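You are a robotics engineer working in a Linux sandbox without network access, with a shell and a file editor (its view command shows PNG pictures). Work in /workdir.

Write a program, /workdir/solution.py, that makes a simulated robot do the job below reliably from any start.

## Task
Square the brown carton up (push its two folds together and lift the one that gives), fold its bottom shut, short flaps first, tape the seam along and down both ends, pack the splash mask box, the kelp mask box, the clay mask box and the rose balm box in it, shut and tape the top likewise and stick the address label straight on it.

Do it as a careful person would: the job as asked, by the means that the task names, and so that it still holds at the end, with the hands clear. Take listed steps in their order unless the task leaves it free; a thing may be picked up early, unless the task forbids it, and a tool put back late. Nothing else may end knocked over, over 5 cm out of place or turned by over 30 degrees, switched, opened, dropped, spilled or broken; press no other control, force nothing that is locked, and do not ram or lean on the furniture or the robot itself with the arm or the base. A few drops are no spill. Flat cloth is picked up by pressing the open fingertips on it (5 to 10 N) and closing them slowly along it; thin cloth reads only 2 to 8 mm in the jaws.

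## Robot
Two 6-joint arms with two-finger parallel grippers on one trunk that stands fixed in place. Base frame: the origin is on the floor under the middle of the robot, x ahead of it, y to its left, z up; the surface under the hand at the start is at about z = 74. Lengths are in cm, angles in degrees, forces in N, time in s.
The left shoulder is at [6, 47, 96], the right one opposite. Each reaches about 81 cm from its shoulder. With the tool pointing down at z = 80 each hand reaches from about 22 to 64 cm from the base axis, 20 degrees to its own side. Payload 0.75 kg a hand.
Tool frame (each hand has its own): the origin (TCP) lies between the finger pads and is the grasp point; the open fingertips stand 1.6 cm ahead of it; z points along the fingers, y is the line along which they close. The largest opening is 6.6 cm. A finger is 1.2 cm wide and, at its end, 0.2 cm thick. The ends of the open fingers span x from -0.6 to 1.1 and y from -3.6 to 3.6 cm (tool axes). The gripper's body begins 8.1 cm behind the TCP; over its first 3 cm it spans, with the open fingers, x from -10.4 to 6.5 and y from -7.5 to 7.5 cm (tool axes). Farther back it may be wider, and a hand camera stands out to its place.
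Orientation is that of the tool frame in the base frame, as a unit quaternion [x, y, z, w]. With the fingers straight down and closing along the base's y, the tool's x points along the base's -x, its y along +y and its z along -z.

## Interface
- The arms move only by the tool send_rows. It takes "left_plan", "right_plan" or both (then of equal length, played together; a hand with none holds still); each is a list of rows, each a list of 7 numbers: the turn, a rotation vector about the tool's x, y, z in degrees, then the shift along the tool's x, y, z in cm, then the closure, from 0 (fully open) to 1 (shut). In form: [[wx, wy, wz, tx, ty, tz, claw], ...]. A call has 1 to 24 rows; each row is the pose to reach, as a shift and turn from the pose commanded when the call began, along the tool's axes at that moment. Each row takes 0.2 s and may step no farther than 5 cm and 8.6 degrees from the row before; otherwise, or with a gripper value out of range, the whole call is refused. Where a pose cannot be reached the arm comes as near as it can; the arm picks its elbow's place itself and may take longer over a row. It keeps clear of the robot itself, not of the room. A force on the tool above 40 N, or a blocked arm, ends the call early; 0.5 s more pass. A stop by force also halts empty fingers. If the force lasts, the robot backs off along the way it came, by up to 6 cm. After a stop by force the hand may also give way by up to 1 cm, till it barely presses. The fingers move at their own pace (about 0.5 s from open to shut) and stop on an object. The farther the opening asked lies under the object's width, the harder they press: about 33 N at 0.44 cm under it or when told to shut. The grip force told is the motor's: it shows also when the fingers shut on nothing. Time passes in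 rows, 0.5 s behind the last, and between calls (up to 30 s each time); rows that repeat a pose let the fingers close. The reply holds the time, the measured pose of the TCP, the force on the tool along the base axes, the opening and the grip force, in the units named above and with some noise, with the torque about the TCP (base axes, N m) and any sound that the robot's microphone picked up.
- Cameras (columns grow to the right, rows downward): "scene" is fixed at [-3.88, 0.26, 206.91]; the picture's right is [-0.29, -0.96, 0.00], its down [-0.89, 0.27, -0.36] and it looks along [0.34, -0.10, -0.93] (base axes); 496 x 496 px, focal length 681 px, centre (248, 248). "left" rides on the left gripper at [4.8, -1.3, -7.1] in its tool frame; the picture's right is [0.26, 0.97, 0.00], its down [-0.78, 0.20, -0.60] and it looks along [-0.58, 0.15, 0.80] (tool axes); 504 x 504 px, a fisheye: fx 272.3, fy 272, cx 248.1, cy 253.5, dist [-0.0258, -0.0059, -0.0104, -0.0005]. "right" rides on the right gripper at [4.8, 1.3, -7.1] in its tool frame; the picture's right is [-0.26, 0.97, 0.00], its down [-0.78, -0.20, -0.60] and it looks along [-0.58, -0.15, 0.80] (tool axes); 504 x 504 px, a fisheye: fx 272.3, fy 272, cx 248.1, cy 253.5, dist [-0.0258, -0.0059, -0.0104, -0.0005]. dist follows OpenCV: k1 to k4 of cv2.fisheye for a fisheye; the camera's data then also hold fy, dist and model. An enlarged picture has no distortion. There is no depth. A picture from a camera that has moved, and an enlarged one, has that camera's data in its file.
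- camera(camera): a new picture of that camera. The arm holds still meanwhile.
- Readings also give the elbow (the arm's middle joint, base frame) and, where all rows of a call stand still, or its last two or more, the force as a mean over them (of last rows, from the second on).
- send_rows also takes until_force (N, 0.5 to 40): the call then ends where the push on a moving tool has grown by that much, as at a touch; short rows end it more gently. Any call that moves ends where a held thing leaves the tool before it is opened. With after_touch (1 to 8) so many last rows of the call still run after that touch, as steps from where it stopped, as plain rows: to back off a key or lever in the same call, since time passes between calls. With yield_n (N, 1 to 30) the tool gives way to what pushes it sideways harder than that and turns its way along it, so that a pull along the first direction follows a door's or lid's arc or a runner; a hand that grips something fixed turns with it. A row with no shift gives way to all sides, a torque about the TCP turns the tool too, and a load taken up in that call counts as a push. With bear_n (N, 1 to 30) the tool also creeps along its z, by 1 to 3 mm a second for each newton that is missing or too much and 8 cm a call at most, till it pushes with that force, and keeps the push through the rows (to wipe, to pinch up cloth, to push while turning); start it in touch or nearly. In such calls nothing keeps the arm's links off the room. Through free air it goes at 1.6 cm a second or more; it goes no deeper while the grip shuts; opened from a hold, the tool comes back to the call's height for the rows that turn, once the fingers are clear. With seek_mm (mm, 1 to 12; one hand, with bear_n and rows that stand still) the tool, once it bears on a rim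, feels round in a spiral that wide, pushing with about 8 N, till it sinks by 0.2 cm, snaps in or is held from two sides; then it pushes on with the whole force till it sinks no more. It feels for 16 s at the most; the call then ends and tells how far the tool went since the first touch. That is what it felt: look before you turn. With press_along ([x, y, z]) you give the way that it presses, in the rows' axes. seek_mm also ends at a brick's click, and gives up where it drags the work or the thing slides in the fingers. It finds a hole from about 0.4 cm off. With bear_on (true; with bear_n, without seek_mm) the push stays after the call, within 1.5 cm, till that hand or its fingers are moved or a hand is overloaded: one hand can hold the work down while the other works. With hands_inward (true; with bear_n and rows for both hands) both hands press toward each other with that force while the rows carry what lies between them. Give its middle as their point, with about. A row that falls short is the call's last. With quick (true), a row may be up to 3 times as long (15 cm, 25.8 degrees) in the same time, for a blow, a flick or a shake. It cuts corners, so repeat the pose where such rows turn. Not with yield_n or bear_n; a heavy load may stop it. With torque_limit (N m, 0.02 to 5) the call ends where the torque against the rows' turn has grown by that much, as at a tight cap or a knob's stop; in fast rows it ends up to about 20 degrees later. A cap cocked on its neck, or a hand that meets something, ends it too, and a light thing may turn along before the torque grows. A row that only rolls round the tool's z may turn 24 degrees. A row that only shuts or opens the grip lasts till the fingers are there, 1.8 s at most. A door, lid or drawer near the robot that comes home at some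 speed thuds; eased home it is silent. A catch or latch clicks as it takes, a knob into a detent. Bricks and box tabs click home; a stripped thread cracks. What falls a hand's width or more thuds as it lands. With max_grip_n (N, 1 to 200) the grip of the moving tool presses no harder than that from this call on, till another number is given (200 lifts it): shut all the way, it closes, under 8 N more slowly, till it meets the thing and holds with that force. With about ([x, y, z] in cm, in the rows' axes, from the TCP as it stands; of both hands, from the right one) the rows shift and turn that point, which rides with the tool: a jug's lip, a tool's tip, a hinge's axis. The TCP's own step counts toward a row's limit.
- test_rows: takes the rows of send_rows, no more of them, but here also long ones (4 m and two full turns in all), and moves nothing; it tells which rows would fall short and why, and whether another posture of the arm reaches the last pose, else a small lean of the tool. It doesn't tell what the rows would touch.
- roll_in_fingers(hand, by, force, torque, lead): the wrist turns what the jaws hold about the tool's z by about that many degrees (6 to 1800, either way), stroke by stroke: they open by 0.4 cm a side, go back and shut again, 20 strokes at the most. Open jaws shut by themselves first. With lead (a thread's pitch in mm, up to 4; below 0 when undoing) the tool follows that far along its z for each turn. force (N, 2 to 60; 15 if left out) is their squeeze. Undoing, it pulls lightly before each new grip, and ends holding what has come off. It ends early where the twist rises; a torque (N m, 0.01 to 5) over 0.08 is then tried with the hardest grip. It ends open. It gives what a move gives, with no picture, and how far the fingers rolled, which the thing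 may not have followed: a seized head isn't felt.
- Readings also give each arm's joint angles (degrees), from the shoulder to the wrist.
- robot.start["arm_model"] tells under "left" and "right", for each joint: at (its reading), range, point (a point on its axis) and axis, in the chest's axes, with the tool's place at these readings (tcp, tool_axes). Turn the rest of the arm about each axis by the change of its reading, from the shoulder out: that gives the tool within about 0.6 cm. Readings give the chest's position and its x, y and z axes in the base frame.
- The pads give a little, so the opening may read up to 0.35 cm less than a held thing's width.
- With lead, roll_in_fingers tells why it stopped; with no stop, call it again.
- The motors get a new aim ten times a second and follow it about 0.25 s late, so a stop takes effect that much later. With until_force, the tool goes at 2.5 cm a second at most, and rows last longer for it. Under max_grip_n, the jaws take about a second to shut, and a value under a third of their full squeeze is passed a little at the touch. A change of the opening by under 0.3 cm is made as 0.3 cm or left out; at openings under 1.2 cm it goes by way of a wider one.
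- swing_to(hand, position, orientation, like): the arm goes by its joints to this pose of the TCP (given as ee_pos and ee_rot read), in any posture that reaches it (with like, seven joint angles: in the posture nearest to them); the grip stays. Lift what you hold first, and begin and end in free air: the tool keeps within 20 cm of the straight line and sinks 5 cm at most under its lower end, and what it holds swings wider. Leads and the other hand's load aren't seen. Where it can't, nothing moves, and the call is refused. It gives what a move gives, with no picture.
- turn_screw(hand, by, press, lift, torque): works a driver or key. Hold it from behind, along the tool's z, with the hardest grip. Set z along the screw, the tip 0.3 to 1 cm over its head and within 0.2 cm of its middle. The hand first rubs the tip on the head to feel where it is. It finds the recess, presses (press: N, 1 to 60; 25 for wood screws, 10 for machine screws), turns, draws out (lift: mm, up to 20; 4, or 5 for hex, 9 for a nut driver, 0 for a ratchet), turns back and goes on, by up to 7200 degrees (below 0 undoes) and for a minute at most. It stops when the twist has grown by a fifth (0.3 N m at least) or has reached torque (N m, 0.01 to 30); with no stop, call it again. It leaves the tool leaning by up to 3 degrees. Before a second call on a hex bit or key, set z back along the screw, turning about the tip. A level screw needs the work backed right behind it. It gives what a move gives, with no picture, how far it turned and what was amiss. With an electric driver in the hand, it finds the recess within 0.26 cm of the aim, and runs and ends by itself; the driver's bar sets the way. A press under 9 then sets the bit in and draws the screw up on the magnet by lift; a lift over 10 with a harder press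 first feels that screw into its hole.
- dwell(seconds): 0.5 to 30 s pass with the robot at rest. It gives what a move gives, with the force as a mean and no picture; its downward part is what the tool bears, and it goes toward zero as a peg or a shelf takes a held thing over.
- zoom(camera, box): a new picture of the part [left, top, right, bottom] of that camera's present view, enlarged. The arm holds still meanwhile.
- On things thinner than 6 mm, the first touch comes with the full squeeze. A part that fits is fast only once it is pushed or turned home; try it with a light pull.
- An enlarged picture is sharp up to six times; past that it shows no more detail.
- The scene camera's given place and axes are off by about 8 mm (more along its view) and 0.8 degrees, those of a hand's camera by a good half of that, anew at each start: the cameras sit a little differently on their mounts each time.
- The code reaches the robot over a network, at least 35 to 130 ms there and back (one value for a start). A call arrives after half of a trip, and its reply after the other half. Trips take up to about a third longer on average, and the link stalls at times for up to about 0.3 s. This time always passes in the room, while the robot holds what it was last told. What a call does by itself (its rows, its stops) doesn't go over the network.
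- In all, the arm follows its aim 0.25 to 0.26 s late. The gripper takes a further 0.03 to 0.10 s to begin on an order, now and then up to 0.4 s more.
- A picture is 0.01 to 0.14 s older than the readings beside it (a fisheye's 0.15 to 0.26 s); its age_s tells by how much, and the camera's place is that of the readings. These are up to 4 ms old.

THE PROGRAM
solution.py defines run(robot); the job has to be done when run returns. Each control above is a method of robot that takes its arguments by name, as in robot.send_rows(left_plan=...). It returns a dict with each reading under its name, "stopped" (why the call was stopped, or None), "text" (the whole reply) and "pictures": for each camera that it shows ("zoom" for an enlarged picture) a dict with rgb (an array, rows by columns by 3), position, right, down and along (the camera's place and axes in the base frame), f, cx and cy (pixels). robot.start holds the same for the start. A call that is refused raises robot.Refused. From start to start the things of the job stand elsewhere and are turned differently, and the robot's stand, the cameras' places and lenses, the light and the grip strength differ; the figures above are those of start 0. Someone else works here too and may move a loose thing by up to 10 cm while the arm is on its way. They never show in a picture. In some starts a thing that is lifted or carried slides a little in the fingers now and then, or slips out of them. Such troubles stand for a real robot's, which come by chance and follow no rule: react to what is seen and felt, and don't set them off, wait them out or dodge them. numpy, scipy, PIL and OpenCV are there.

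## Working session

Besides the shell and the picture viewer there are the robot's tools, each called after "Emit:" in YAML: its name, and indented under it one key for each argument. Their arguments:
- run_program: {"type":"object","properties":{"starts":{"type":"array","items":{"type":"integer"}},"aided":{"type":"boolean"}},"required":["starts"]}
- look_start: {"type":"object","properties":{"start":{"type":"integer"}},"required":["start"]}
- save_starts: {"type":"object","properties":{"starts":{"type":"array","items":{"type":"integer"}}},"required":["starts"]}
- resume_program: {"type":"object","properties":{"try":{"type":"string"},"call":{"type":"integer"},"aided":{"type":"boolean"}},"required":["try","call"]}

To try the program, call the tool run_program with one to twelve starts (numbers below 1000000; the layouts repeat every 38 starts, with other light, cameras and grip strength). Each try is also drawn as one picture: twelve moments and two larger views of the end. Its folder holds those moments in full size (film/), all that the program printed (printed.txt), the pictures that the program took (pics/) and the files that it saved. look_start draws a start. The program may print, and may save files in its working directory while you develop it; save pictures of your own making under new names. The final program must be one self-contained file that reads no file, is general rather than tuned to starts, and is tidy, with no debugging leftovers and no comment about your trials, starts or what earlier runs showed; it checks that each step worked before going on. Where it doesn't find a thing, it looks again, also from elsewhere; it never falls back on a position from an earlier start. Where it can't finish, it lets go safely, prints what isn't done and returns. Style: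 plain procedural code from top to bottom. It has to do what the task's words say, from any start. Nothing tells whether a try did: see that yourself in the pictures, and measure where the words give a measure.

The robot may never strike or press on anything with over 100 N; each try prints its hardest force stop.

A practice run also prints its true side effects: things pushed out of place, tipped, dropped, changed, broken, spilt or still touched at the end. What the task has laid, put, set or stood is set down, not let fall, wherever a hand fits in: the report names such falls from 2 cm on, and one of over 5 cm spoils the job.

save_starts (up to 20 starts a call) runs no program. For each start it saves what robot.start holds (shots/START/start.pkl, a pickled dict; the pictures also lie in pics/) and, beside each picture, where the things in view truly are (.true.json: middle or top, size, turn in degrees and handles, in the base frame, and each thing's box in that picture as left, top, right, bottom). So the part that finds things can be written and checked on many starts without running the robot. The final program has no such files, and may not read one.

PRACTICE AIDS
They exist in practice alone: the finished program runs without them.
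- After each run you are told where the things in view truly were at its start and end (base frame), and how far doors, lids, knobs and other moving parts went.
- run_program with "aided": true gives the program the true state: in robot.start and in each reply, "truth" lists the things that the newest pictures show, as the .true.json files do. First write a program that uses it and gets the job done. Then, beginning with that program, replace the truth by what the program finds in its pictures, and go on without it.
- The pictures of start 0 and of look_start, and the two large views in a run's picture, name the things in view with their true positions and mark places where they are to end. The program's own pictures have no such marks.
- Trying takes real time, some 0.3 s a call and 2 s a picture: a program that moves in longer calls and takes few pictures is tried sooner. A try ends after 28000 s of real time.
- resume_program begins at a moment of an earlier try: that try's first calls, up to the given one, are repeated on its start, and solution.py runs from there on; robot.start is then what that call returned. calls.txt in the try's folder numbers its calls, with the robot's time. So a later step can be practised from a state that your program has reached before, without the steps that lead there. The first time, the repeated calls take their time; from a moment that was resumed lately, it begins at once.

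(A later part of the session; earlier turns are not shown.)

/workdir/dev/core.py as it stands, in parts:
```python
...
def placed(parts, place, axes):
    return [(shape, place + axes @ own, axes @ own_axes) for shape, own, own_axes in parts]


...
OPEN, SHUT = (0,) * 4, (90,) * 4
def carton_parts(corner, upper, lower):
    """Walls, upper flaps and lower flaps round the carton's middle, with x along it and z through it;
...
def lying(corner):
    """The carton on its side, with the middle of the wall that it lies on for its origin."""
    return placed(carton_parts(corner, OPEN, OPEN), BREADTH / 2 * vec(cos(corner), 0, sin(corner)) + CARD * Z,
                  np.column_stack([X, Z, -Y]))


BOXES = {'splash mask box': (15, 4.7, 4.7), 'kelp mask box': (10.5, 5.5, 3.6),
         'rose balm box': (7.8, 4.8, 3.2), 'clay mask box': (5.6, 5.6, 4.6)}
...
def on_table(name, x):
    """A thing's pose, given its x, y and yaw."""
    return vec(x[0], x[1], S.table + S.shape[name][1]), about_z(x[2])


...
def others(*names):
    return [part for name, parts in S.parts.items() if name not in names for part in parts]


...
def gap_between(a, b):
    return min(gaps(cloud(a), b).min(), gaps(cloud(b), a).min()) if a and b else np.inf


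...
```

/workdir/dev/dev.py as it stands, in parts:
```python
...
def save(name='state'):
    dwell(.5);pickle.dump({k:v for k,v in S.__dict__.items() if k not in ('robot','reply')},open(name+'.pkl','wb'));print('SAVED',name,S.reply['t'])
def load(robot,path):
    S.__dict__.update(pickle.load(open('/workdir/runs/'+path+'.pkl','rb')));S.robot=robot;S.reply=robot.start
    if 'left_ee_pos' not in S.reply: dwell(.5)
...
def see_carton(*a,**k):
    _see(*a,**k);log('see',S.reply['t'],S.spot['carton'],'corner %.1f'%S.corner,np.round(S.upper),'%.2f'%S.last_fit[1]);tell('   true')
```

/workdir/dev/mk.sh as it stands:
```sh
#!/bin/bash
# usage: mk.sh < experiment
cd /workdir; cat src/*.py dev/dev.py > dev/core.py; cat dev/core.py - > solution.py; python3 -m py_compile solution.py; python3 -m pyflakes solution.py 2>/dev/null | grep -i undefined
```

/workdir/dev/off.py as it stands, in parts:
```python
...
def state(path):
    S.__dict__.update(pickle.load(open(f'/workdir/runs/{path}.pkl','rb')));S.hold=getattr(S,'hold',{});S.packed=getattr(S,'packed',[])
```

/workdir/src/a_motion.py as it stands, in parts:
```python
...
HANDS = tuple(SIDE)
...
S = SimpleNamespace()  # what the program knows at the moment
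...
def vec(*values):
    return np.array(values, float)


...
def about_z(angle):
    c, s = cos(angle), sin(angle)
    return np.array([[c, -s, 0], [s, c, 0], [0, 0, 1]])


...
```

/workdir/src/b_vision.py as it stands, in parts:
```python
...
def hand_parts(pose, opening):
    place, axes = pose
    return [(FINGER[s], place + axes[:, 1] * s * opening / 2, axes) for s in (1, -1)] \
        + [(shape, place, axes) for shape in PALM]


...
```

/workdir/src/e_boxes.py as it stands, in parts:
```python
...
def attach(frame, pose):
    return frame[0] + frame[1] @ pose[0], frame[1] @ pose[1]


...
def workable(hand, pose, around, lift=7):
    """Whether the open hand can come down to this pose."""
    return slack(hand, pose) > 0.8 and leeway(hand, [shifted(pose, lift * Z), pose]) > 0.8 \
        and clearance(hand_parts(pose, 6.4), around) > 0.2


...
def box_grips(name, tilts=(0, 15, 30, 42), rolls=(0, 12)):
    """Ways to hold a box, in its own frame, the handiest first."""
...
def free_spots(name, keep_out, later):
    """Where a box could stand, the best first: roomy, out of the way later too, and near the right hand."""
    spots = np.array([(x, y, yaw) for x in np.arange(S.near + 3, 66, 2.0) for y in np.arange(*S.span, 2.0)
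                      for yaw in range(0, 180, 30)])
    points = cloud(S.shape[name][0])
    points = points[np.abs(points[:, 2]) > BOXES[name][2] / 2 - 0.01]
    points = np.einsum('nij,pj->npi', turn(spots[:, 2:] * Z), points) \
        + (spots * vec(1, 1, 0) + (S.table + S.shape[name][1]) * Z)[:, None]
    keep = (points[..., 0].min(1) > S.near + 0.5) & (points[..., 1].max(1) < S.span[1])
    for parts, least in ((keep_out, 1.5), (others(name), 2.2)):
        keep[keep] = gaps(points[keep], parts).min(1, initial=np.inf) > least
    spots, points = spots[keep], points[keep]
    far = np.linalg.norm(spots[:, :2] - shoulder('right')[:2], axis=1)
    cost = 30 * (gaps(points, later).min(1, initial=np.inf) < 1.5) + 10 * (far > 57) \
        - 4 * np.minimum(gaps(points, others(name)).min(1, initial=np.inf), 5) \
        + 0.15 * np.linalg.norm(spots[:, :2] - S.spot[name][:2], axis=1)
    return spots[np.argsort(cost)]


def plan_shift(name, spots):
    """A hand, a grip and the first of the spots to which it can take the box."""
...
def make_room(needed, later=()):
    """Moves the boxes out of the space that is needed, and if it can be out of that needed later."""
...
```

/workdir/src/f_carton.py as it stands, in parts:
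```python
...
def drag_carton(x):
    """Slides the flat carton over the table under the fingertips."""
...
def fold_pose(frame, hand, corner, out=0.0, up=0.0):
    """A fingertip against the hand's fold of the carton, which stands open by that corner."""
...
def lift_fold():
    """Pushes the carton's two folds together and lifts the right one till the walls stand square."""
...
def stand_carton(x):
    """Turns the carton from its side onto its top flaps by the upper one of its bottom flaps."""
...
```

```bash
cd /workdir; ls runs | tail -15; ls dev; nproc; free -g
```

```text
068_start17
068_start19
068_start20
068_start24
068_start29
068_start36
068_start9
069_start17
070_start24
070_start41
070_start48
070_start72
071_start12
071_start24
071_start9
at.sh
ba.py
choose.py
col.py
core.py
dev.py
fitk.py
hand.py
io2.py
kfit.py
kin.py
last.sh
lay.py
lib.py
maps.py
mk.sh
mont.py
mont0.py
off.py
search1.py
search2.py
tape_util.py
2
               total        used        free      shared  buff/cache   available
Mem:               3           0           3           0           0           3
Swap:              0           0           0
```

```bash
cd /workdir; sed -n 130,330p dev/lib.py
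```

```text
    path=route(h,[(p,T)],step,turn)
    return send({h:path+[path[-1]]*hold},None if claw is None else {h:claw},**kw)
def shift(h,d,**kw): return move(h,g.des[h][0]+np.asarray(d,float),**kw)
def grip(h,c,**kw): return send({h:[g.des[h]]},{h:c},**kw)
def sync(h):
    q=near_ik(h,pos(h),ori(h),joints(h))
    g.cmd[h]=(pos(h),ori(h)) if q is None else fk(h,q+g.lead[h]+sag(h,q,g.push[h]))[:2]
    return q
def settle(*hands,tol=.15,tries=3):
    for _ in range(tries):
        todo={}
        for h in hands:
            p,T=g.des[h]
            if np.linalg.norm(pos(h)-p)<tol and np.linalg.norm(rv(ori(h)@T.T))<.8: continue
            q=near_ik(h,p,T,joints(h));qm=sync(h)
            if q is None or qm is None: continue
            g.lead[h]=np.where(np.abs(q-qm)>.08,FRIC*np.sign(q-qm),g.lead[h]);todo[h]=[g.des[h]]
        if not todo: return
        send(todo)
def here(h):
    sync(h);g.des[h]=(pos(h),g.des[h][1])
def goto(h,p,T=None,tol=.15,tries=3,**kw):
    ok=move(h,p,T,**kw)
    if ok: settle(h,tol=tol,tries=tries)
    return ok
def swing(h,p,T,like=None):
    kw={} if like is None else {'like':[float(v) for v in np.insert(like,2,0)]}
    take(g.robot.swing_to(hand=h,position=[float(v) for v in p],orientation=[float(v) for v in Rot.from_matrix(T).as_quat()],**kw))
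    g.cmd[h]=g.des[h]=(np.asarray(p,float),T);g.lead[h]=np.zeros(6)
def pic(cam):
    r=g.robot.camera(camera=cam);g.truth=r.get('truth')
    return r['pictures'][cam]
def zoom(cam,box):
    r=g.robot.zoom(camera=cam,box=[int(round(v)) for v in box]);g.truth=r.get('truth')
    return r['pictures']['zoom']
def camR(c): return np.c_[c['right'],c['down'],c['along']]
def project(c,P):
    q=(np.asarray(P,float)-c['position'])@camR(c)
    if c.get('model')=='fisheye':
        r=np.hypot(q[...,0],q[...,1])+1e-9;t=np.arctan2(r,q[...,2]);k=c['dist']
        s=t*(1+k[0]*t**2+k[1]*t**4+k[2]*t**6+k[3]*t**8)/r
        return np.stack([c['cx']+c['f']*s*q[...,0],c['cy']+c['fy']*s*q[...,1]],-1)
    return np.stack([c['cx']+c['f']*q[...,0]/q[...,2],c['cy']+c.get('fy',c['f'])*q[...,1]/q[...,2]],-1)
def rays(c,uv):
    uv=np.asarray(uv,float);x=(uv[...,0]-c['cx'])/c['f'];y=(uv[...,1]-c['cy'])/c.get('fy',c['f'])
    if c.get('model')=='fisheye':
        d=np.hypot(x,y)+1e-9;t=d.copy();k=c['dist']
        for _ in range(12): t=np.minimum(d/(1+k[0]*t**2+k[1]*t**4+k[2]*t**6+k[3]*t**8),1.4)
        q=np.stack([x/d*np.sin(t),y/d*np.sin(t),np.cos(t)],-1)
    else:
        q=np.stack([x,y,np.ones_like(x)],-1);q/=np.linalg.norm(q,axis=-1,keepdims=True)
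    return q@camR(c).T
def onplane(c,uv,z):
    d=rays(c,uv);return c['position']+d*((z-c['position'][2])/d[...,2])[...,None]
def zoom_at(c,cam,P,half):
    u=project(c,P);s=half*c['f']/np.linalg.norm(np.asarray(P)-c['position']);n=c['rgb'].shape[0]
    s=min(s,n/2-1);u=np.clip(u,s,n-s)
    return zoom(cam,[u[0]-s,u[1]-s,u[0]+s,u[1]+s])
def things(tr=None):
    tr=tr or g.truth or g.r.get('truth') or []
    return {t['name']:t for t in tr}
def cam_pose(h,eye,target,up):
    """tool pose that puts the hand camera at eye looking at target"""
    s=SIDE[h];C=np.c_[unit([.26*s,.97,0]),unit([-.78,.2*s,-.6]),unit([-.58,.15*s,.8])]
    a=unit(np.asarray(target,float)-eye);d=unit(-np.asarray(up,float)+a*(a@up))
    U,_,Vt=np.linalg.svd(np.c_[np.cross(d,a),d,a]@C.T);T=U@Vt
    return np.asarray(eye)-T@V(4.8,-1.3*s,-7.1),T
def both(wl,wr,step=4.,turn=7.,claws=None,hold=0,**kw):
    a={h:g.des[h] for h in SIDE};paths={h:[] for h in SIDE}
    for l,r in zip(wl,wr):
        b={h:(a[h][0] if w[0] is None else np.asarray(w[0],float),a[h][1] if w[1] is None else w[1]) for h,w in (('left',l),('right',r))}
        n=max(steps(a[h],b[h],step,turn) for h in SIDE)
        for h in SIDE: paths[h]+=interp(a[h],b[h],n)
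        a=b
    for h in SIDE: paths[h]+=[paths[h][-1]]*hold
    return send(paths,claws,**kw)
def tell(tag='',cam='scene'):
    c=pic(cam);t=things();o=[]
    for n,v in t.items():
        if n=='brown carton': o.append(f"C{v['centre']}y{v['yaw']}t{v['tilt']}")
        elif 'now' in v: o.append(''.join(w[0] for w in n.split()[2:])+f"={v['now']:.1f}")
        elif n=='red tape gun': o.append(f"G{v['centre']}y{v['yaw']}t{v['tilt']}")
    print(tag,g.r['t'],' '.join(sorted(o)).replace(', ',','))
    return c
def save(name='state'):
    import pickle
    pickle.dump({k:v for k,v in g.__dict__.items() if k not in ('robot','r','truth')},open(name+'.pkl','wb'));print('SAVED',name,g.r['t'])
def load(robot,path):
    import pickle
    g.__dict__.update(pickle.load(open(path,'rb')));g.robot=robot;g.r=robot.start;g.truth=None
    if 'left_ee_pos' not in g.r: take(robot.dwell(seconds=.5))
def jpath(h,q0,q1,step=4.,turn=8.):
    n=2
    while True:
        path=[fk(h,q0+(q1-q0)*k/n)[:2] for k in range(n+1)]
        if all(steps(a,b,step,turn)==1 for a,b in zip(path,path[1:])): return path[1:]
        n+=1
def azel(az,pitch): return V(np.cos(np.radians(az))*np.cos(np.radians(pitch)),np.sin(np.radians(az))*np.cos(np.radians(pitch)),-np.sin(np.radians(pitch)))
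def best(h,p,Ts):
    """of several equivalent orientations the one nearest in joint space"""
    o=[(np.abs(q-joints(h)).sum()+(1e4 if margin(q)<3 else 0)+(300 if abs(q[4])<15 else 0),i,q) for i,T in enumerate(Ts) for q in ik(h,p,T)]
    _,i,q=min(o,key=lambda a:a[0]);return Ts[i],q
FLIP=rot(Z,180)
def jmove(h,p,T,claw=None):
    q=best(h,p,[T])[1];q0=near_ik(h,*g.des[h],joints(h))
    if q[4]*q0[4]>0 and min(abs(q[4]),abs(q0[4]))>12: send({h:jpath(h,q0,q)},None if claw is None else {h:claw})
    else:
        if claw is not None: grip(h,claw)
        swing(h,p,T,q)
def touch(h,d,f=6,step=.4):
    ok=shift(h,d,step=step,until_force=f);return not ok
def test(h,poses):
    p0,T0=g.cmd[h]
    return g.robot.test_rows(**{h+'_plan':[[*map(float,rv(T0.T@T)),*map(float,T0.T@(p-p0)),0.] for p,T in poses]})
def carton0(s):
    import json,glob
    for f in glob.glob(f'/workdir/shots/{s}/pics/000_*.true.json'):
        for t in json.load(open(f))['things']:
            if t['name']=='brown carton': return V(*t['centre'][:2],74),t['yaw']
def cframe(c,yaw):
    u=azel(yaw,0);v=np.cross(Z,u)
    return lambda a,b,h=0:c+a*u+b*v+h*Z
def bear(h,d,f,path=None,n=4,**kw):
    T=g.cmd[h][1]
    ok=send({h:path or [g.des[h]]*n},bear_n=f,press_along=[float(v) for v in T.T@unit(d)],**kw)
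    return ok
PARK={'left':(V(30,28,104),down(0)),'right':(V(30,-34,104),down(0))}
def park():
    both([(V(*pos('left')[:2],max(104,pos('left')[2])),None),PARK['left']],[(V(*pos('right')[:2],max(104,pos('right')[2])),None),PARK['right']])
def jac(h,q):
    p,T=fk(h,q)[:2];J=np.zeros((6,6))
    for i in range(6):
        d=q.copy();d[i]+=.01;p2,T2=fk(h,d)[:2]
        J[:3,i]=(p2-p)/100/np.radians(.01);J[3:,i]=rv(T2@T.T)/.01
    return J
def thing0(s,name):
    import json,glob
    for f in glob.glob(f'/workdir/shots/{s}/pics/000_*.true.json'):
        for t in json.load(open(f))['things']:
            if t['name']==name: return t
def carry(h,c,yaw,c2,yaw2,z=76.6):
    T=best(h,V(*c[:2],z),[down(yaw),down(yaw+180)])[0]
    move(h,V(*c[:2],90),T,claw=0);goto(h,V(*c[:2],82));move(h,V(*c[:2],z));grip(h,1);move(h,V(*c[:2],86))
    move(h,V(*c2[:2],86),rot(Z,yaw2-yaw)@T);move(h,V(*c2[:2],z+.1),step=2);grip(h,0);move(h,V(*c2[:2],90))
def gun_frame(t):
    from scipy.optimize import least_squares
    d=V(*t['handles'][0])-V(*t['centre']);best_=None
    def res(w):
        M=from_rv(w);A=M[:,0];y=azel(t['yaw'],0)
        return np.r_[(M@V(-9.34,-1.7,0)-d)/.05,(np.degrees(np.arccos(np.clip(M[2,2],-1,1)))-t['tilt'])/.3,(A[0]*y[1]-A[1]*y[0])/(.005*np.hypot(*A[:2])+.002)]
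    r=least_squares(res,rv(ori('right')@g.K.T))
    return V(*t['centre']),from_rv(r.x)
def gun(tag=''):
    for cam in ('scene','right'):
        pic(cam);t=things().get('red tape gun')
        if t:
            c,M=gun_frame(t);T=ori('right');M0=T@g.K.T
            print(tag,g.r['t'],'roller',c+M@RP,'err',M0.T@(c+M@RP-pos('right'))-(RP-g.GP),'grip',M0.T@(c+M@g.GP-pos('right')),'rot',rv(M0.T@M).round(1),'axis',M[:,2]);return c,M
RP=V(14.15,-5.1,0)
def gframe(d,lean):
    r=np.radians(lean);A=-Z*np.cos(r)-d*np.sin(r);B=-d*np.cos(r)+Z*np.sin(r);return np.c_[A,B,np.cross(A,B)]
def gpose(roller,d,lean):
    M=gframe(d,lean);return roller+M@(g.GP-RP),M@g.K
def turn_about(pose,point,axis,deg):
    M=rot(axis,deg);return point+M@(pose[0]-point),M@pose[1]
def gun_fit(tag=''):
    c,M=gun(tag);T=ori('right');M0=T@g.K.T;w=rv(M0.T@M);w[0]=0
    M=M0@from_rv(w);g.K=M.T@T;g.GP=M.T@(pos('right')-c)
def carton(tag='',cams=('scene',),quiet=False):
    """true middle of the carton and its axes u (length), v (to the top), n (front to back wall)"""
    t={}
    for cam in cams: pic(cam);t.update(things())
    th=None
    for n,s in (('left wall',1),('right wall',1),('back wall',-1)):
        if 'brown carton '+n in t: a=t['brown carton '+n]['now'];th=a if s>0 else 180-a
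    r=np.radians(90 if th is None else th);c,s=np.cos(r),np.sin(r)
    W={'front':V(0,0,0),'back':V(14.9*c,0,14.9*s+.37),'left':V(-11+7.45*c-.185*s,0,.185+7.45*s+.185*c),'right':V(11+7.45*c+.185*s,0,.185+7.45*s-.185*c)}
    A=[];B=[];ang={}
    for n,v in t.items():
        w=n.split()
        if n=='brown carton': A.append(W['front']);B.append(v['centre'])
        elif n.startswith('brown carton') and w[-1]=='wall': A.append(W[w[2]]);B.append(v['centre'])
        elif n.startswith('brown carton') and w[-1]=='flap':
            A.append(W[w[2]]+Y*(5.55 if w[2] in ('front','back') else 5.2)*(1 if w[3]=='top' else -1));B.append(v['pivot']);ang[w[3][0]+w[2][0].replace('b','k')]=round(v['now'])
    if len(A)<3: print(tag,'carton not seen',ang);return None
    A=np.array(A);B=np.array(B);U,S,Vt=np.linalg.svd((B-B.mean(0)).T@(A-A.mean(0)));M=U@np.diag([1,1,np.linalg.det(U@Vt)])@Vt
    mid=B.mean(0)+M@(W['back']/2-A.mean(0))
    if not quiet: print(tag,g.r['t'],'mid',mid.round(1),'u',M[:,0].round(2),'v',M[:,1].round(2),'th',th,' '.join(f'{k}={v}' for k,v in sorted(ang.items())),'' if S[1]>5 else 'POOR')
    g.ang=ang;return mid,M
def compliance(h):
    J=jac(h,joints(h))[:3];return 100*J@np.diag(np.radians(1/STIFF))@J.T
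def correct(h,fmax,gain=.8,P=np.eye(3)):
    F=g.push[h]+gain*P@np.linalg.solve(compliance(h)+.08*np.eye(3),P@(g.des[h][0]-pos(h)))
    return F*min(1,fmax/(np.linalg.norm(F)+1e-9))
def servo(wps,fmax,step=1.,turn=5.,gain=.8,**kw):
    """wps: list of {hand:(p,T)}; the push that each arm needs is learnt from its lag"""
    for w in wps:
        if not send({h:route(h,[w[h]],step,turn) for h in w},push={h:correct(h,fmax,gain) for h in w},**kw): return False
    return True
def relax(*hands):
    send({h:[g.des[h]]*2 for h in hands},push={h:np.zeros(3) for h in hands})
```

```bash
cd /workdir; cat > /tmp/t.py <<'E'
exec(open('/workdir/dev/off.py').read())
for r in ('071_start24','071_start9','071_start12'):
    state(r+'/state');print(r,S.table,S.near,S.span,{k:v for k,v in S.spot.items()},len(S.parts['others']))
E
python3 /tmp/t.py
dev/mk.sh <<'E'
def run(robot):
    load(robot,'071_start24/state');S.hold={};S.packed=[]
    W=vec(43,-9,-30)
    need=placed(carton_parts(90,(-40,0,-40,0),OPEN),vec(*W[:2],S.table+13),about_z(W[2]))+placed(lying(2),*on_table('carton',vec(46,-3,-90)))
    make_room(need);save('room')
    drag_carton(vec(46,-3,-90));save('dragged')
    print(lift_fold());see_carton((70,80,100));save('squared')
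    stand_carton(W);save('stood')
E
```

```text
071_start24 73.68889054075545 26.996388426300875 (np.float64(-49.93151703586429), np.float64(40.28921528976406)) {'carton': array([ 45.91,  -3.52, -90.67]), 'feeder': array([ 60.35,  27.45, -90.74]), 'gun': array([ 51.48, -43.09,   9.55]), 'splash mask box': array([47.54, 17.03, 77.94]), 'kelp mask box': array([ 64.95,  13.66, 127.6 ]), 'rose balm box': array([32.28, 23.29, 85.68]), 'clay mask box': array([46.7 , 33.09, 98.99])} 3
071_start9 73.88920134829152 26.92530764217167 (np.float64(-79.63889735530792), np.float64(18.152621008452247)) {'carton': array([ 45.03, -33.41, -79.09]), 'feeder': array([ 56.95,   6.67, -95.47]), 'gun': array([ 61.14, -71.01,  -8.27]), 'splash mask box': array([ 36.45, -11.66, 175.42]), 'kelp mask box': array([ 57.86,  -8.18, 170.55]), 'rose balm box': array([32.55,  9.89, 79.93]), 'clay mask box': array([ 42.58,   2.76, 134.72])} 3
071_start12 73.6213583242533 32.20241283819263 (np.float64(-57.06692966064784), np.float64(30.60659288397467)) {'carton': array([  48.05,  -13.77, -102.02]), 'feeder': array([ 69.18,  18.09, -81.88]), 'gun': array([ 66.28, -50.34,   9.18]), 'splash mask box': array([43.03,  4.35, -0.63]), 'kelp mask box': array([60.46,  6.52, -0.55]), 'rose balm box': array([ 47.41,  13.73, 166.49]), 'clay mask box': array([ 56.95,  23.02, 109.8 ])} 3
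```

Emit:
resume_program:
  try: "071_start24"
  call: 108
  aided: true

```text
start 24: the program crashed; ended at 388 s after 119 calls; force stops 2, the hardest at 54 N; side effects: none; picture: runs/072_start24/film.png
truly, at the start (base frame, cm): brown carton middle [46.2, -3.3, 74.2], turned -90.0 degrees; splash mask box middle [47.6, 17.2, 76.3], turned 78.0 degrees; brown carton inside top [41.2, -3.3, 81.8], turned -90.0 degrees; kelp mask box middle [65.0, 14.0, 75.8], turned 129.0 degrees; clay mask box middle [46.6, 33.3, 76.3], turned -170.0 degrees; rose balm box middle [32.3, 23.3, 75.6], turned 86.0 degrees; address label middle [57.7, 27.8, 81.5], turned -90.0 degrees; brown carton front bottom flap middle [36.8, -3.3, 74.2], turned to 0.0 degrees (shut 90.0, open 0.0); brown carton back bottom flap middle [36.8, -18.2, 75.1], turned to 0.0 degrees (shut 90.0, open 0.0); brown carton left bottom flap middle [37.2, 0.3, 74.8], turned to 0.0 degrees (shut 90.0, open 0.0); brown carton back wall middle [46.2, -18.2, 75.1], turned to 178.0 degrees (shut 90.0, open 0.0); brown carton left wall middle [46.2, 0.3, 74.8], turned to 2.0 degrees (shut 90.0, open 0.0); label feeder middle [60.3, 27.7, 77.7], turned -90.0 degrees; small pink bowl middle [38.2, 51.7, 75.8], turned -90.0 degrees; brown carton front top flap middle [55.6, -3.3, 74.2], turned to 0.0 degrees (shut 90.0, open 0.0); brown carton left top flap middle [55.2, 0.3, 74.8], turned to 0.0 degrees (shut 90.0, open 0.0)
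truly, at the end (base frame, cm): splash mask box middle [48.4, 21.5, 76.3], turned 82.0 degrees; brown carton inside top [41.6, 1.0, 81.8], turned -94.0 degrees; kelp mask box middle [65.0, 14.0, 75.8], turned 129.0 degrees; clay mask box middle [46.6, 33.3, 76.3], turned -170.0 degrees; rose balm box middle [32.3, 23.3, 75.6], turned 86.0 degrees; address label middle [57.7, 27.8, 81.5], turned -90.0 degrees; kelp oil vial middle [34.7, 59.2, 76.8], turned -90.0 degrees; pink massage stone middle [48.2, 56.8, 78.5], turned -90.0 degrees; small pink bowl middle [38.2, 51.7, 75.8], turned -90.0 degrees; white clay brush middle [54.5, 56.7, 81.0], turned -90.0 degrees; jade face roller middle [60.1, 56.8, 80.8], turned -90.0 degrees; red tape gun middle [48.6, -44.4, 76.9], turned 10.0 degrees; drying stand middle [53.7, 56.7, 75.5], turned -90.0 degrees; bamboo tray middle [47.7, 75.2, 75.5], turned -90.0 degrees
truly, parts that move: brown carton front bottom flap turns from 90 (shut) to 0 (open) degrees: 0 at the start, 0 to 0 on the way, 0 at the end; brown carton back bottom flap turns from 90 (shut) to 0 (open) degrees: 0 at the start, 0 to 0 on the way, 0 at the end; brown carton left bottom flap turns from 90 (shut) to 0 (open) degrees: 0 at the start, 0 to 0 on the way, 0 at the end; brown carton back wall turns from 90 (shut) to 0 (open) degrees: 178 at the start, 178 to 178 on the way, 178 at the end; brown carton left wall turns from 90 (shut) to 0 (open) degrees: 2 at the start, 2 to 2 on the way, 2 at the end; brown carton front top flap turns from 90 (shut) to 0 (open) degrees: 0 at the start, 0 to 0 on the way, 0 at the end; brown carton left top flap turns from 90 (shut) to 0 (open) degrees: 0 at the start, 0 to 0 on the way, 0 at the end; brown carton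 back top flap turns from 90 (shut) to 0 (open) degrees: 0 at the start, 0 to 0 on the way, 0 at the end
SAVED room 198.9
SAVED dragged 224.0
True
Traceback (most recent call last):
  File "solution.py", line 1386, in run
    print(lift_fold());see_carton((70,80,100));save('squared')
                       ~~~~~~~~~~^^^^^^^^^^^^^
  File "solution.py", line 1379, in see_carton
    _see(*a,**k);log('see',S.reply['t'],S.spot['carton'],'corner %.1f'%S.corner,np.round(S.upper),'%.2f'%S.last_fit[1]);tell('   true')
    ~~~~^^^^^^^^
  File "solution.py", line 1198, in see_carton
    seek('carton')
    ~~~~^^^^^^^^^^
  File "solution.py", line 981, in seek
    raise Failed(f'the {name} is not to be seen')
<run_path>.Failed: the carton is not to be seen
```

```bash
cd /workdir; cat runs/072_start24/log.txt; sed -n 109,200p runs/072_start24/calls.txt | cut -c1-170 | grep -n -i -E "stop|force"
```

```text
confirm 205.2 carton True [ 45.94  -3.53 -90.51] d [ 0.04 -0.01  0.15] 0.57
see 222.1 [ 45.99  -3.32 -90.35] corner 3.8 [0 0 0 0] 0.57
   true 222.1 C[46.3, -3.0, 74.2]y-90t0 kw=178 lw=2
confirm 231.5 carton True [ 45.98  -3.34 -90.45] d [-0.01 -0.02 -0.1 ] 0.56
  ! 234.2 {'stopped': 'stopped in row 1 (left hand): the force on the tool passed its limit at 54 N (the readings are from after the stop); the commanded pose is now the measured o
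  ! 238.4 {'stopped': 'stopped in row 18 (left hand): the force on the tool passed its limit at 40 N (the readings are from after the stop); the commanded pose is now the measured 
level {'left': np.float64(4.796651138691976), 'right': np.float64(-0.02289687050203537)}
out {'left': np.float64(-0.9475723347716014), 'right': np.float64(-0.7353155752156767)}
2 t248.6 l tip[42.61  3.18 79.75] lag[ 3.41  4.41 -0.78] r[-2.6  0.6 -2.9] push[ -0.1 -17.9   0. ] F[-1.4  2.3  0.1] w0.0 q[ 43.  43.  77.  29.  47. -68.] 
 t248.6 r tip[ 44.51 -25.92  74.62] lag[ 1.22 -3.47 -0.16] r[1.7 0.9 2.1] push[ 0.1 17.9  2.1] F[-0.9 -2.2  0.3] w0.0 q[  16.   35.  107.   44.   41. -110.] 
 248.6 C[46.5, 0.7, 74.2]y-94t0 kw=178 lw=2 rw=2
10 t251.8 l tip[42.64  3.11 79.82] lag[ 3.39  4.49 -0.85] r[-2.6  0.5 -2.9] push[ -0.1 -18.    0. ] F[-1.5  1.7 -0.2] w0.0 q[ 43.  43.  77.  29.  47. -68.] 
 t251.8 r tip[ 44.12 -24.92  77.03] lag[ 1.6  -4.25 -0.51] r[2.  1.2 2.5] push[ 0.1 18.   1.2] F[ 0.9  0.2 -2.2] w0.0 q[  17.   31.  107.   42.   43. -106.] 
 251.8 C[46.5, 0.7, 74.2]y-94t0 kw=178 lw=2 rw=2
30 t255.4 l tip[44.52  4.99 79.69] lag[ 1.54  2.63 -0.73] r[-1.7 -0.  -1.4] push[-0.1 -8.   0. ] F[ 0.4 -0.3  0.5] w0.0 q[ 40.  43.  77.  27.  47. -68.] 
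 t255.4 r tip[ 45.1  -25.52  81.51] lag[ 0.68 -1.91 -0.14] r[0.9 0.3 1.4] push[ 0.1  8.  -0.5] F[ 0.2  0.  -1.4] w0.0 q[ 17.  26. 105.  36.  48. -98.] 
 255.4 C[46.5, 0.7, 74.2]y-94t0 kw=178 lw=2 rw=2
60 t258.9 l tip[45.08  6.19 79.79] lag[ 0.97  1.46 -0.56] r[-0.8  0.1 -1. ] push[-0.  -5.8  0. ] F[-0.9 -0.5  0.7] w0.0 q[  33.   42.   90.   67.   43. -109.] 
 t258.9 r tip[ 45.11 -20.62  86.72] lag[ 0.7  -1.37  0.1 ] r[0.3 0.3 1. ] push[ 0.   5.8 -1.5] F[-0.1  0.4 -0.9] w0.0 q[ 23.  23.  98.  31.  53. -84.] 
 258.9 C[46.5, 0.7, 74.2]y-94t0 kw=178 lw=2 rw=2
86 t261.7 l tip[45.32  6.66 79.43] lag[ 0.73  0.99 -0.21] r[-0.6  0.3 -0.8] push[-0.  -3.7  0. ] F[ 0.1 -0.8  1.3] w0.0 q[  32.   42.   90.   67.   43. -109.] 
 t261.7 r tip[ 45.22 -14.87  88.39] lag[ 0.64 -0.73  0.39] r[-0.4  0.7  0.9] push[ 0.   3.7 -1.5] F[-1.6 -1.9 -0.1] w0.0 q[ 30.  26.  89.  27.  56. -74.] 
 261.7 C[46.5, 0.7, 74.2]y-94t0 kw=178 lw=2 rw=2
 t269.6 r tip[46.05 -4.75 83.38] lag[-0.09  0.5   1.25] r[-1.7  0.4  0.3] push[ 0.  0. -4.] F[-2.4 -2.8  0.4] w0.0 q[ 40.  42.  70.  23.  55. -61.] 
 269.6 C[46.5, 0.7, 74.2]y-94t0 kw=178 lw=2 rw=2
```

View /workdir/runs/072_start24/film.png

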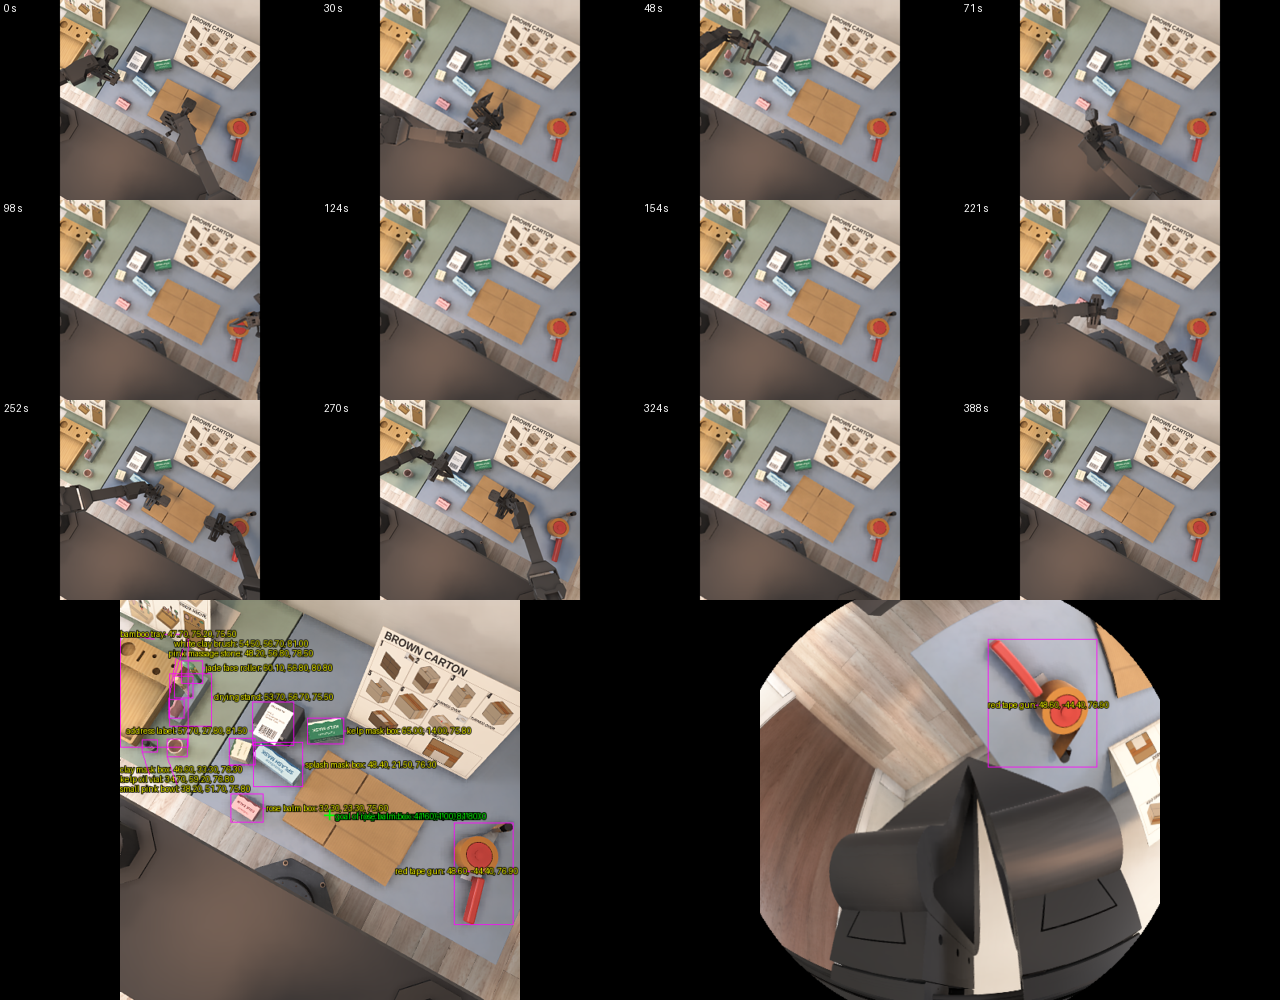

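```bash
cd /workdir; dev/mk.sh <<'E'
def run(robot):
    load(robot,'071_start24/state');S.hold={};S.packed=[]
    W=vec(43,-9,-30);F=on_table('carton',vec(46,-3,-90))
    need=placed(carton_parts(90,(-40,0,-40,0),OPEN),vec(*W[:2],S.table+13),about_z(W[2]))+placed(lying(2),*F)
    for c in (2,86): need+=hand_parts(fold_pose(F,'left',c,2.5),0)
    make_room(need);save('room')
    print(lift_fold());save('lifted');see_carton((70,80,100));save('squared')
    stand_carton(W);save('stood')
E
```

```text
(no output)
```

Emit:
resume_program:
  try: "071_start24"
  call: 108
  aided: true

```text
start 24: the program crashed; ended at 198 s after 0 calls; force stops 0; side effects: none; picture: runs/073_start24/film.png
truly, at the start (base frame, cm): brown carton middle [46.2, -3.3, 74.2], turned -90.0 degrees; splash mask box middle [47.6, 17.2, 76.3], turned 78.0 degrees; brown carton inside top [41.2, -3.3, 81.8], turned -90.0 degrees; kelp mask box middle [65.0, 14.0, 75.8], turned 129.0 degrees; clay mask box middle [46.6, 33.3, 76.3], turned -170.0 degrees; rose balm box middle [32.3, 23.3, 75.6], turned 86.0 degrees; address label middle [57.7, 27.8, 81.5], turned -90.0 degrees; brown carton front bottom flap middle [36.8, -3.3, 74.2], turned to 0.0 degrees (shut 90.0, open 0.0); brown carton back bottom flap middle [36.8, -18.2, 75.1], turned to 0.0 degrees (shut 90.0, open 0.0); brown carton left bottom flap middle [37.2, 0.3, 74.8], turned to 0.0 degrees (shut 90.0, open 0.0); brown carton back wall middle [46.2, -18.2, 75.1], turned to 178.0 degrees (shut 90.0, open 0.0); brown carton left wall middle [46.2, 0.3, 74.8], turned to 2.0 degrees (shut 90.0, open 0.0); label feeder middle [60.3, 27.7, 77.7], turned -90.0 degrees; small pink bowl middle [38.2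, 51.7, 75.8], turned -90.0 degrees; brown carton front top flap middle [55.6, -3.3, 74.2], turned to 0.0 degrees (shut 90.0, open 0.0); brown carton left top flap middle [55.2, 0.3, 74.8], turned to 0.0 degrees (shut 90.0, open 0.0)
truly, at the end (base frame, cm): splash mask box middle [47.6, 17.2, 76.3], turned 78.0 degrees; brown carton inside top [41.2, -3.3, 81.8], turned -90.0 degrees; kelp mask box middle [65.0, 14.0, 75.8], turned 129.0 degrees; clay mask box middle [46.6, 33.3, 76.3], turned -170.0 degrees; rose balm box middle [32.3, 23.3, 75.6], turned 86.0 degrees; address label middle [57.7, 27.8, 81.5], turned -90.0 degrees; kelp oil vial middle [34.7, 59.2, 76.8], turned -90.0 degrees; pink massage stone middle [48.2, 56.8, 78.5], turned -90.0 degrees; small pink bowl middle [38.2, 51.7, 75.8], turned -90.0 degrees; white clay brush middle [54.5, 56.7, 81.0], turned -90.0 degrees; jade face roller middle [60.1, 56.8, 80.8], turned -90.0 degrees; red tape gun middle [48.6, -44.4, 76.9], turned 10.0 degrees; drying stand middle [53.7, 56.7, 75.5], turned -90.0 degrees; bamboo tray middle [47.7, 75.2, 75.5], turned -90.0 degrees
truly, parts that move: brown carton front bottom flap turns from 90 (shut) to 0 (open) degrees: 0 at the start, 0 to 0 on the way, 0 at the end; brown carton back bottom flap turns from 90 (shut) to 0 (open) degrees: 0 at the start, 0 to 0 on the way, 0 at the end; brown carton left bottom flap turns from 90 (shut) to 0 (open) degrees: 0 at the start, 0 to 0 on the way, 0 at the end; brown carton back wall turns from 90 (shut) to 0 (open) degrees: 178 at the start, 178 to 178 on the way, 178 at the end; brown carton left wall turns from 90 (shut) to 0 (open) degrees: 2 at the start, 2 to 2 on the way, 2 at the end; brown carton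 front top flap turns from 90 (shut) to 0 (open) degrees: 0 at the start, 0 to 0 on the way, 0 at the end; brown carton left top flap turns from 90 (shut) to 0 (open) degrees: 0 at the start, 0 to 0 on the way, 0 at the end
Traceback (most recent call last):
  File "solution.py", line 1385, in run
    make_room(need);save('room')
    ~~~~~~~~~^^^^^^
  File "solution.py", line 1170, in make_room
    raise Failed('there is no room to work')
<run_path>.Failed: there is no room to work
```

```bash
cd /workdir; cat $(ls -d runs/* | tail -1)/log.txt
```

```text
cat: runs/073_start24/log.txt: No such file or directory
```

```bash
cd /workdir; cat > /tmp/t.py <<'E'
exec(open('/workdir/dev/off.py').read())
state('071_start24/state')
W=vec(43,-9,-30);F=on_table('carton',vec(46,-3,-90))
need=placed(carton_parts(90,(-40,0,-40,0),OPEN),vec(*W[:2],S.table+13),about_z(W[2]))+placed(lying(2),*F)
for c in (2,86): need+=hand_parts(fold_pose(F,'left',c,2.5),0)
for n in BOXES:
    print(n,gap_between(S.parts[n],need))
    t=time.time();sp=free_spots(n,need,());print(len(sp),sp[:4],time.time()-t)
    around, frame = others(n), on_table(n, S.spot[n])
    G=box_grips(n)
    for h in HANDS:
        ok=[i for i,hold in enumerate(G) if workable(h,attach(frame,hold),around)]
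        print(h,len(G),ok)
    t=time.time();r=plan_shift(n,sp);print(r and (r[0],r[2]),time.time()-t)
E
python3 /tmp/t.py
```

```text
splash mask box -1.960076588866232
31 [[ 36.   -35.93   0.  ]
 [ 36.   -37.93   0.  ]
 [ 36.   -37.93 150.  ]
 [ 36.   -37.93  30.  ]] 0.5928249359130859
left 84 [0, 1, 2, 3, 4, 5, 6, 7, 8, 11, 12, 13, 14, 15, 16, 17, 18, 19, 24, 27, 28, 29, 30, 31, 32, 33, 34, 35, 36, 37, 38, 39, 44, 48, 51, 52, 53, 54, 55, 56, 57, 58, 59, 60, 67, 68, 71, 72, 75, 76, 83]
right 84 []
None 0.16416716575622559
kelp mask box 4.462310385650099
102 [[ 36.   -37.93   0.  ]
 [ 34.   -37.93   0.  ]
 [ 34.   -39.93   0.  ]
 [ 34.   -37.93 150.  ]] 0.41949462890625
left 84 []
right 84 []
None 0.03821897506713867
rose balm box 3.8270623301037077
343 [[ 32.   -37.93  90.  ]
 [ 32.   -37.93   0.  ]
 [ 34.   -37.93   0.  ]
 [ 30.   -37.93  90.  ]] 0.405442476272583
left 84 [0, 1, 2, 3, 4, 5, 6, 7, 8, 9, 10, 11, 12, 13, 14, 15, 24, 25, 26, 27, 36, 37, 38, 39, 40, 41, 42, 43, 52, 53, 54, 57, 58, 59, 68, 69, 70, 71, 72, 73, 74, 75]
right 84 []
('left', array([ 32.  ,  24.07, 120.  ])) 0.1717667579650879
clay mask box 4.59902166526804
354 [[44.   34.07  0.  ]
 [44.   34.07 90.  ]
 [44.   36.07 60.  ]
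 [44.   36.07 90.  ]] 0.3536381721496582
left 168 [1, 3, 6, 7, 8, 9, 11, 13, 15, 18, 19, 20, 21, 26, 27, 28, 29, 31, 33, 35, 37, 38, 39, 42, 43, 44, 45, 50, 51, 52, 53, 59, 61, 62, 63, 64, 65, 67, 69, 72, 73, 75, 77, 78, 79, 82, 83, 84, 85, 90, 94, 95, 96, 97, 100, 107, 109, 110, 111, 112, 113, 115, 116, 117, 119, 122, 126, 128, 129, 132, 138, 142, 143, 144, 145, 148, 154, 158, 160, 161, 164]
right 168 []
('left', array([44.  , 34.07,  0.  ])) 0.3438277244567871
```

```bash
cd /workdir; sed -i 's/for parts, least in ((keep_out, 1.5), (others(name), 2.2)):/for parts, least in ((keep_out, 1.2), (others(name), 1.0)):/' src/e_boxes.py; python3 /tmp/t.py | grep -v '^ \[' | cut -c1-150
```

```text
splash mask box -1.960076588866232
99 [[ 36.   -35.93   0.  ]
left 84 [0, 1, 2, 3, 4, 5, 6, 7, 8, 11, 12, 13, 14, 15, 16, 17, 18, 19, 24, 27, 28, 29, 30, 31, 32, 33, 34, 35, 36, 37, 38, 39, 44, 48, 51, 52, 53, 54
right 84 []
('left', array([ 38.  ,  32.07, 120.  ])) 0.1852705478668213
kelp mask box 4.462310385650099
285 [[ 36.   -37.93   0.  ]
left 84 []
right 84 []
None 0.03757739067077637
rose balm box 3.8270623301037077
523 [[ 32.   -37.93  90.  ]
left 84 [0, 1, 2, 3, 4, 5, 6, 7, 8, 9, 10, 11, 12, 13, 14, 15, 24, 25, 26, 27, 36, 37, 38, 39, 40, 41, 42, 43, 52, 53, 54, 57, 58, 59, 68, 69, 70, 71,
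right 84 []
('left', array([32.  , 24.07, 60.  ])) 0.16605138778686523
clay mask box 4.59902166526804
638 [[44.   34.07 90.  ]
left 168 [1, 3, 6, 7, 8, 9, 11, 13, 15, 18, 19, 20, 21, 26, 27, 28, 29, 31, 33, 35, 37, 38, 39, 42, 43, 44, 45, 50, 51, 52, 53, 59, 61, 62, 63, 64, 65
right 168 []
('left', array([44.  , 34.07, 90.  ])) 0.33405518531799316
```

```bash
cd /workdir; dev/mk.sh <<'E'
def run(robot):
    load(robot,'071_start24/state');S.hold={};S.packed=[]
    W=vec(43,-9,-30);F=on_table('carton',vec(46,-3,-90))
    need=placed(carton_parts(90,(-40,0,-40,0),OPEN),vec(*W[:2],S.table+13),about_z(W[2]))+placed(lying(2),*F)
    for c in (2,86): need+=hand_parts(fold_pose(F,'left',c,2.5),0)
    make_room(need);save('room')
    print(lift_fold());save('lifted');see_carton((70,80,100));save('squared')
    stand_carton(W);save('stood')
E
```

```text
(no output)
```

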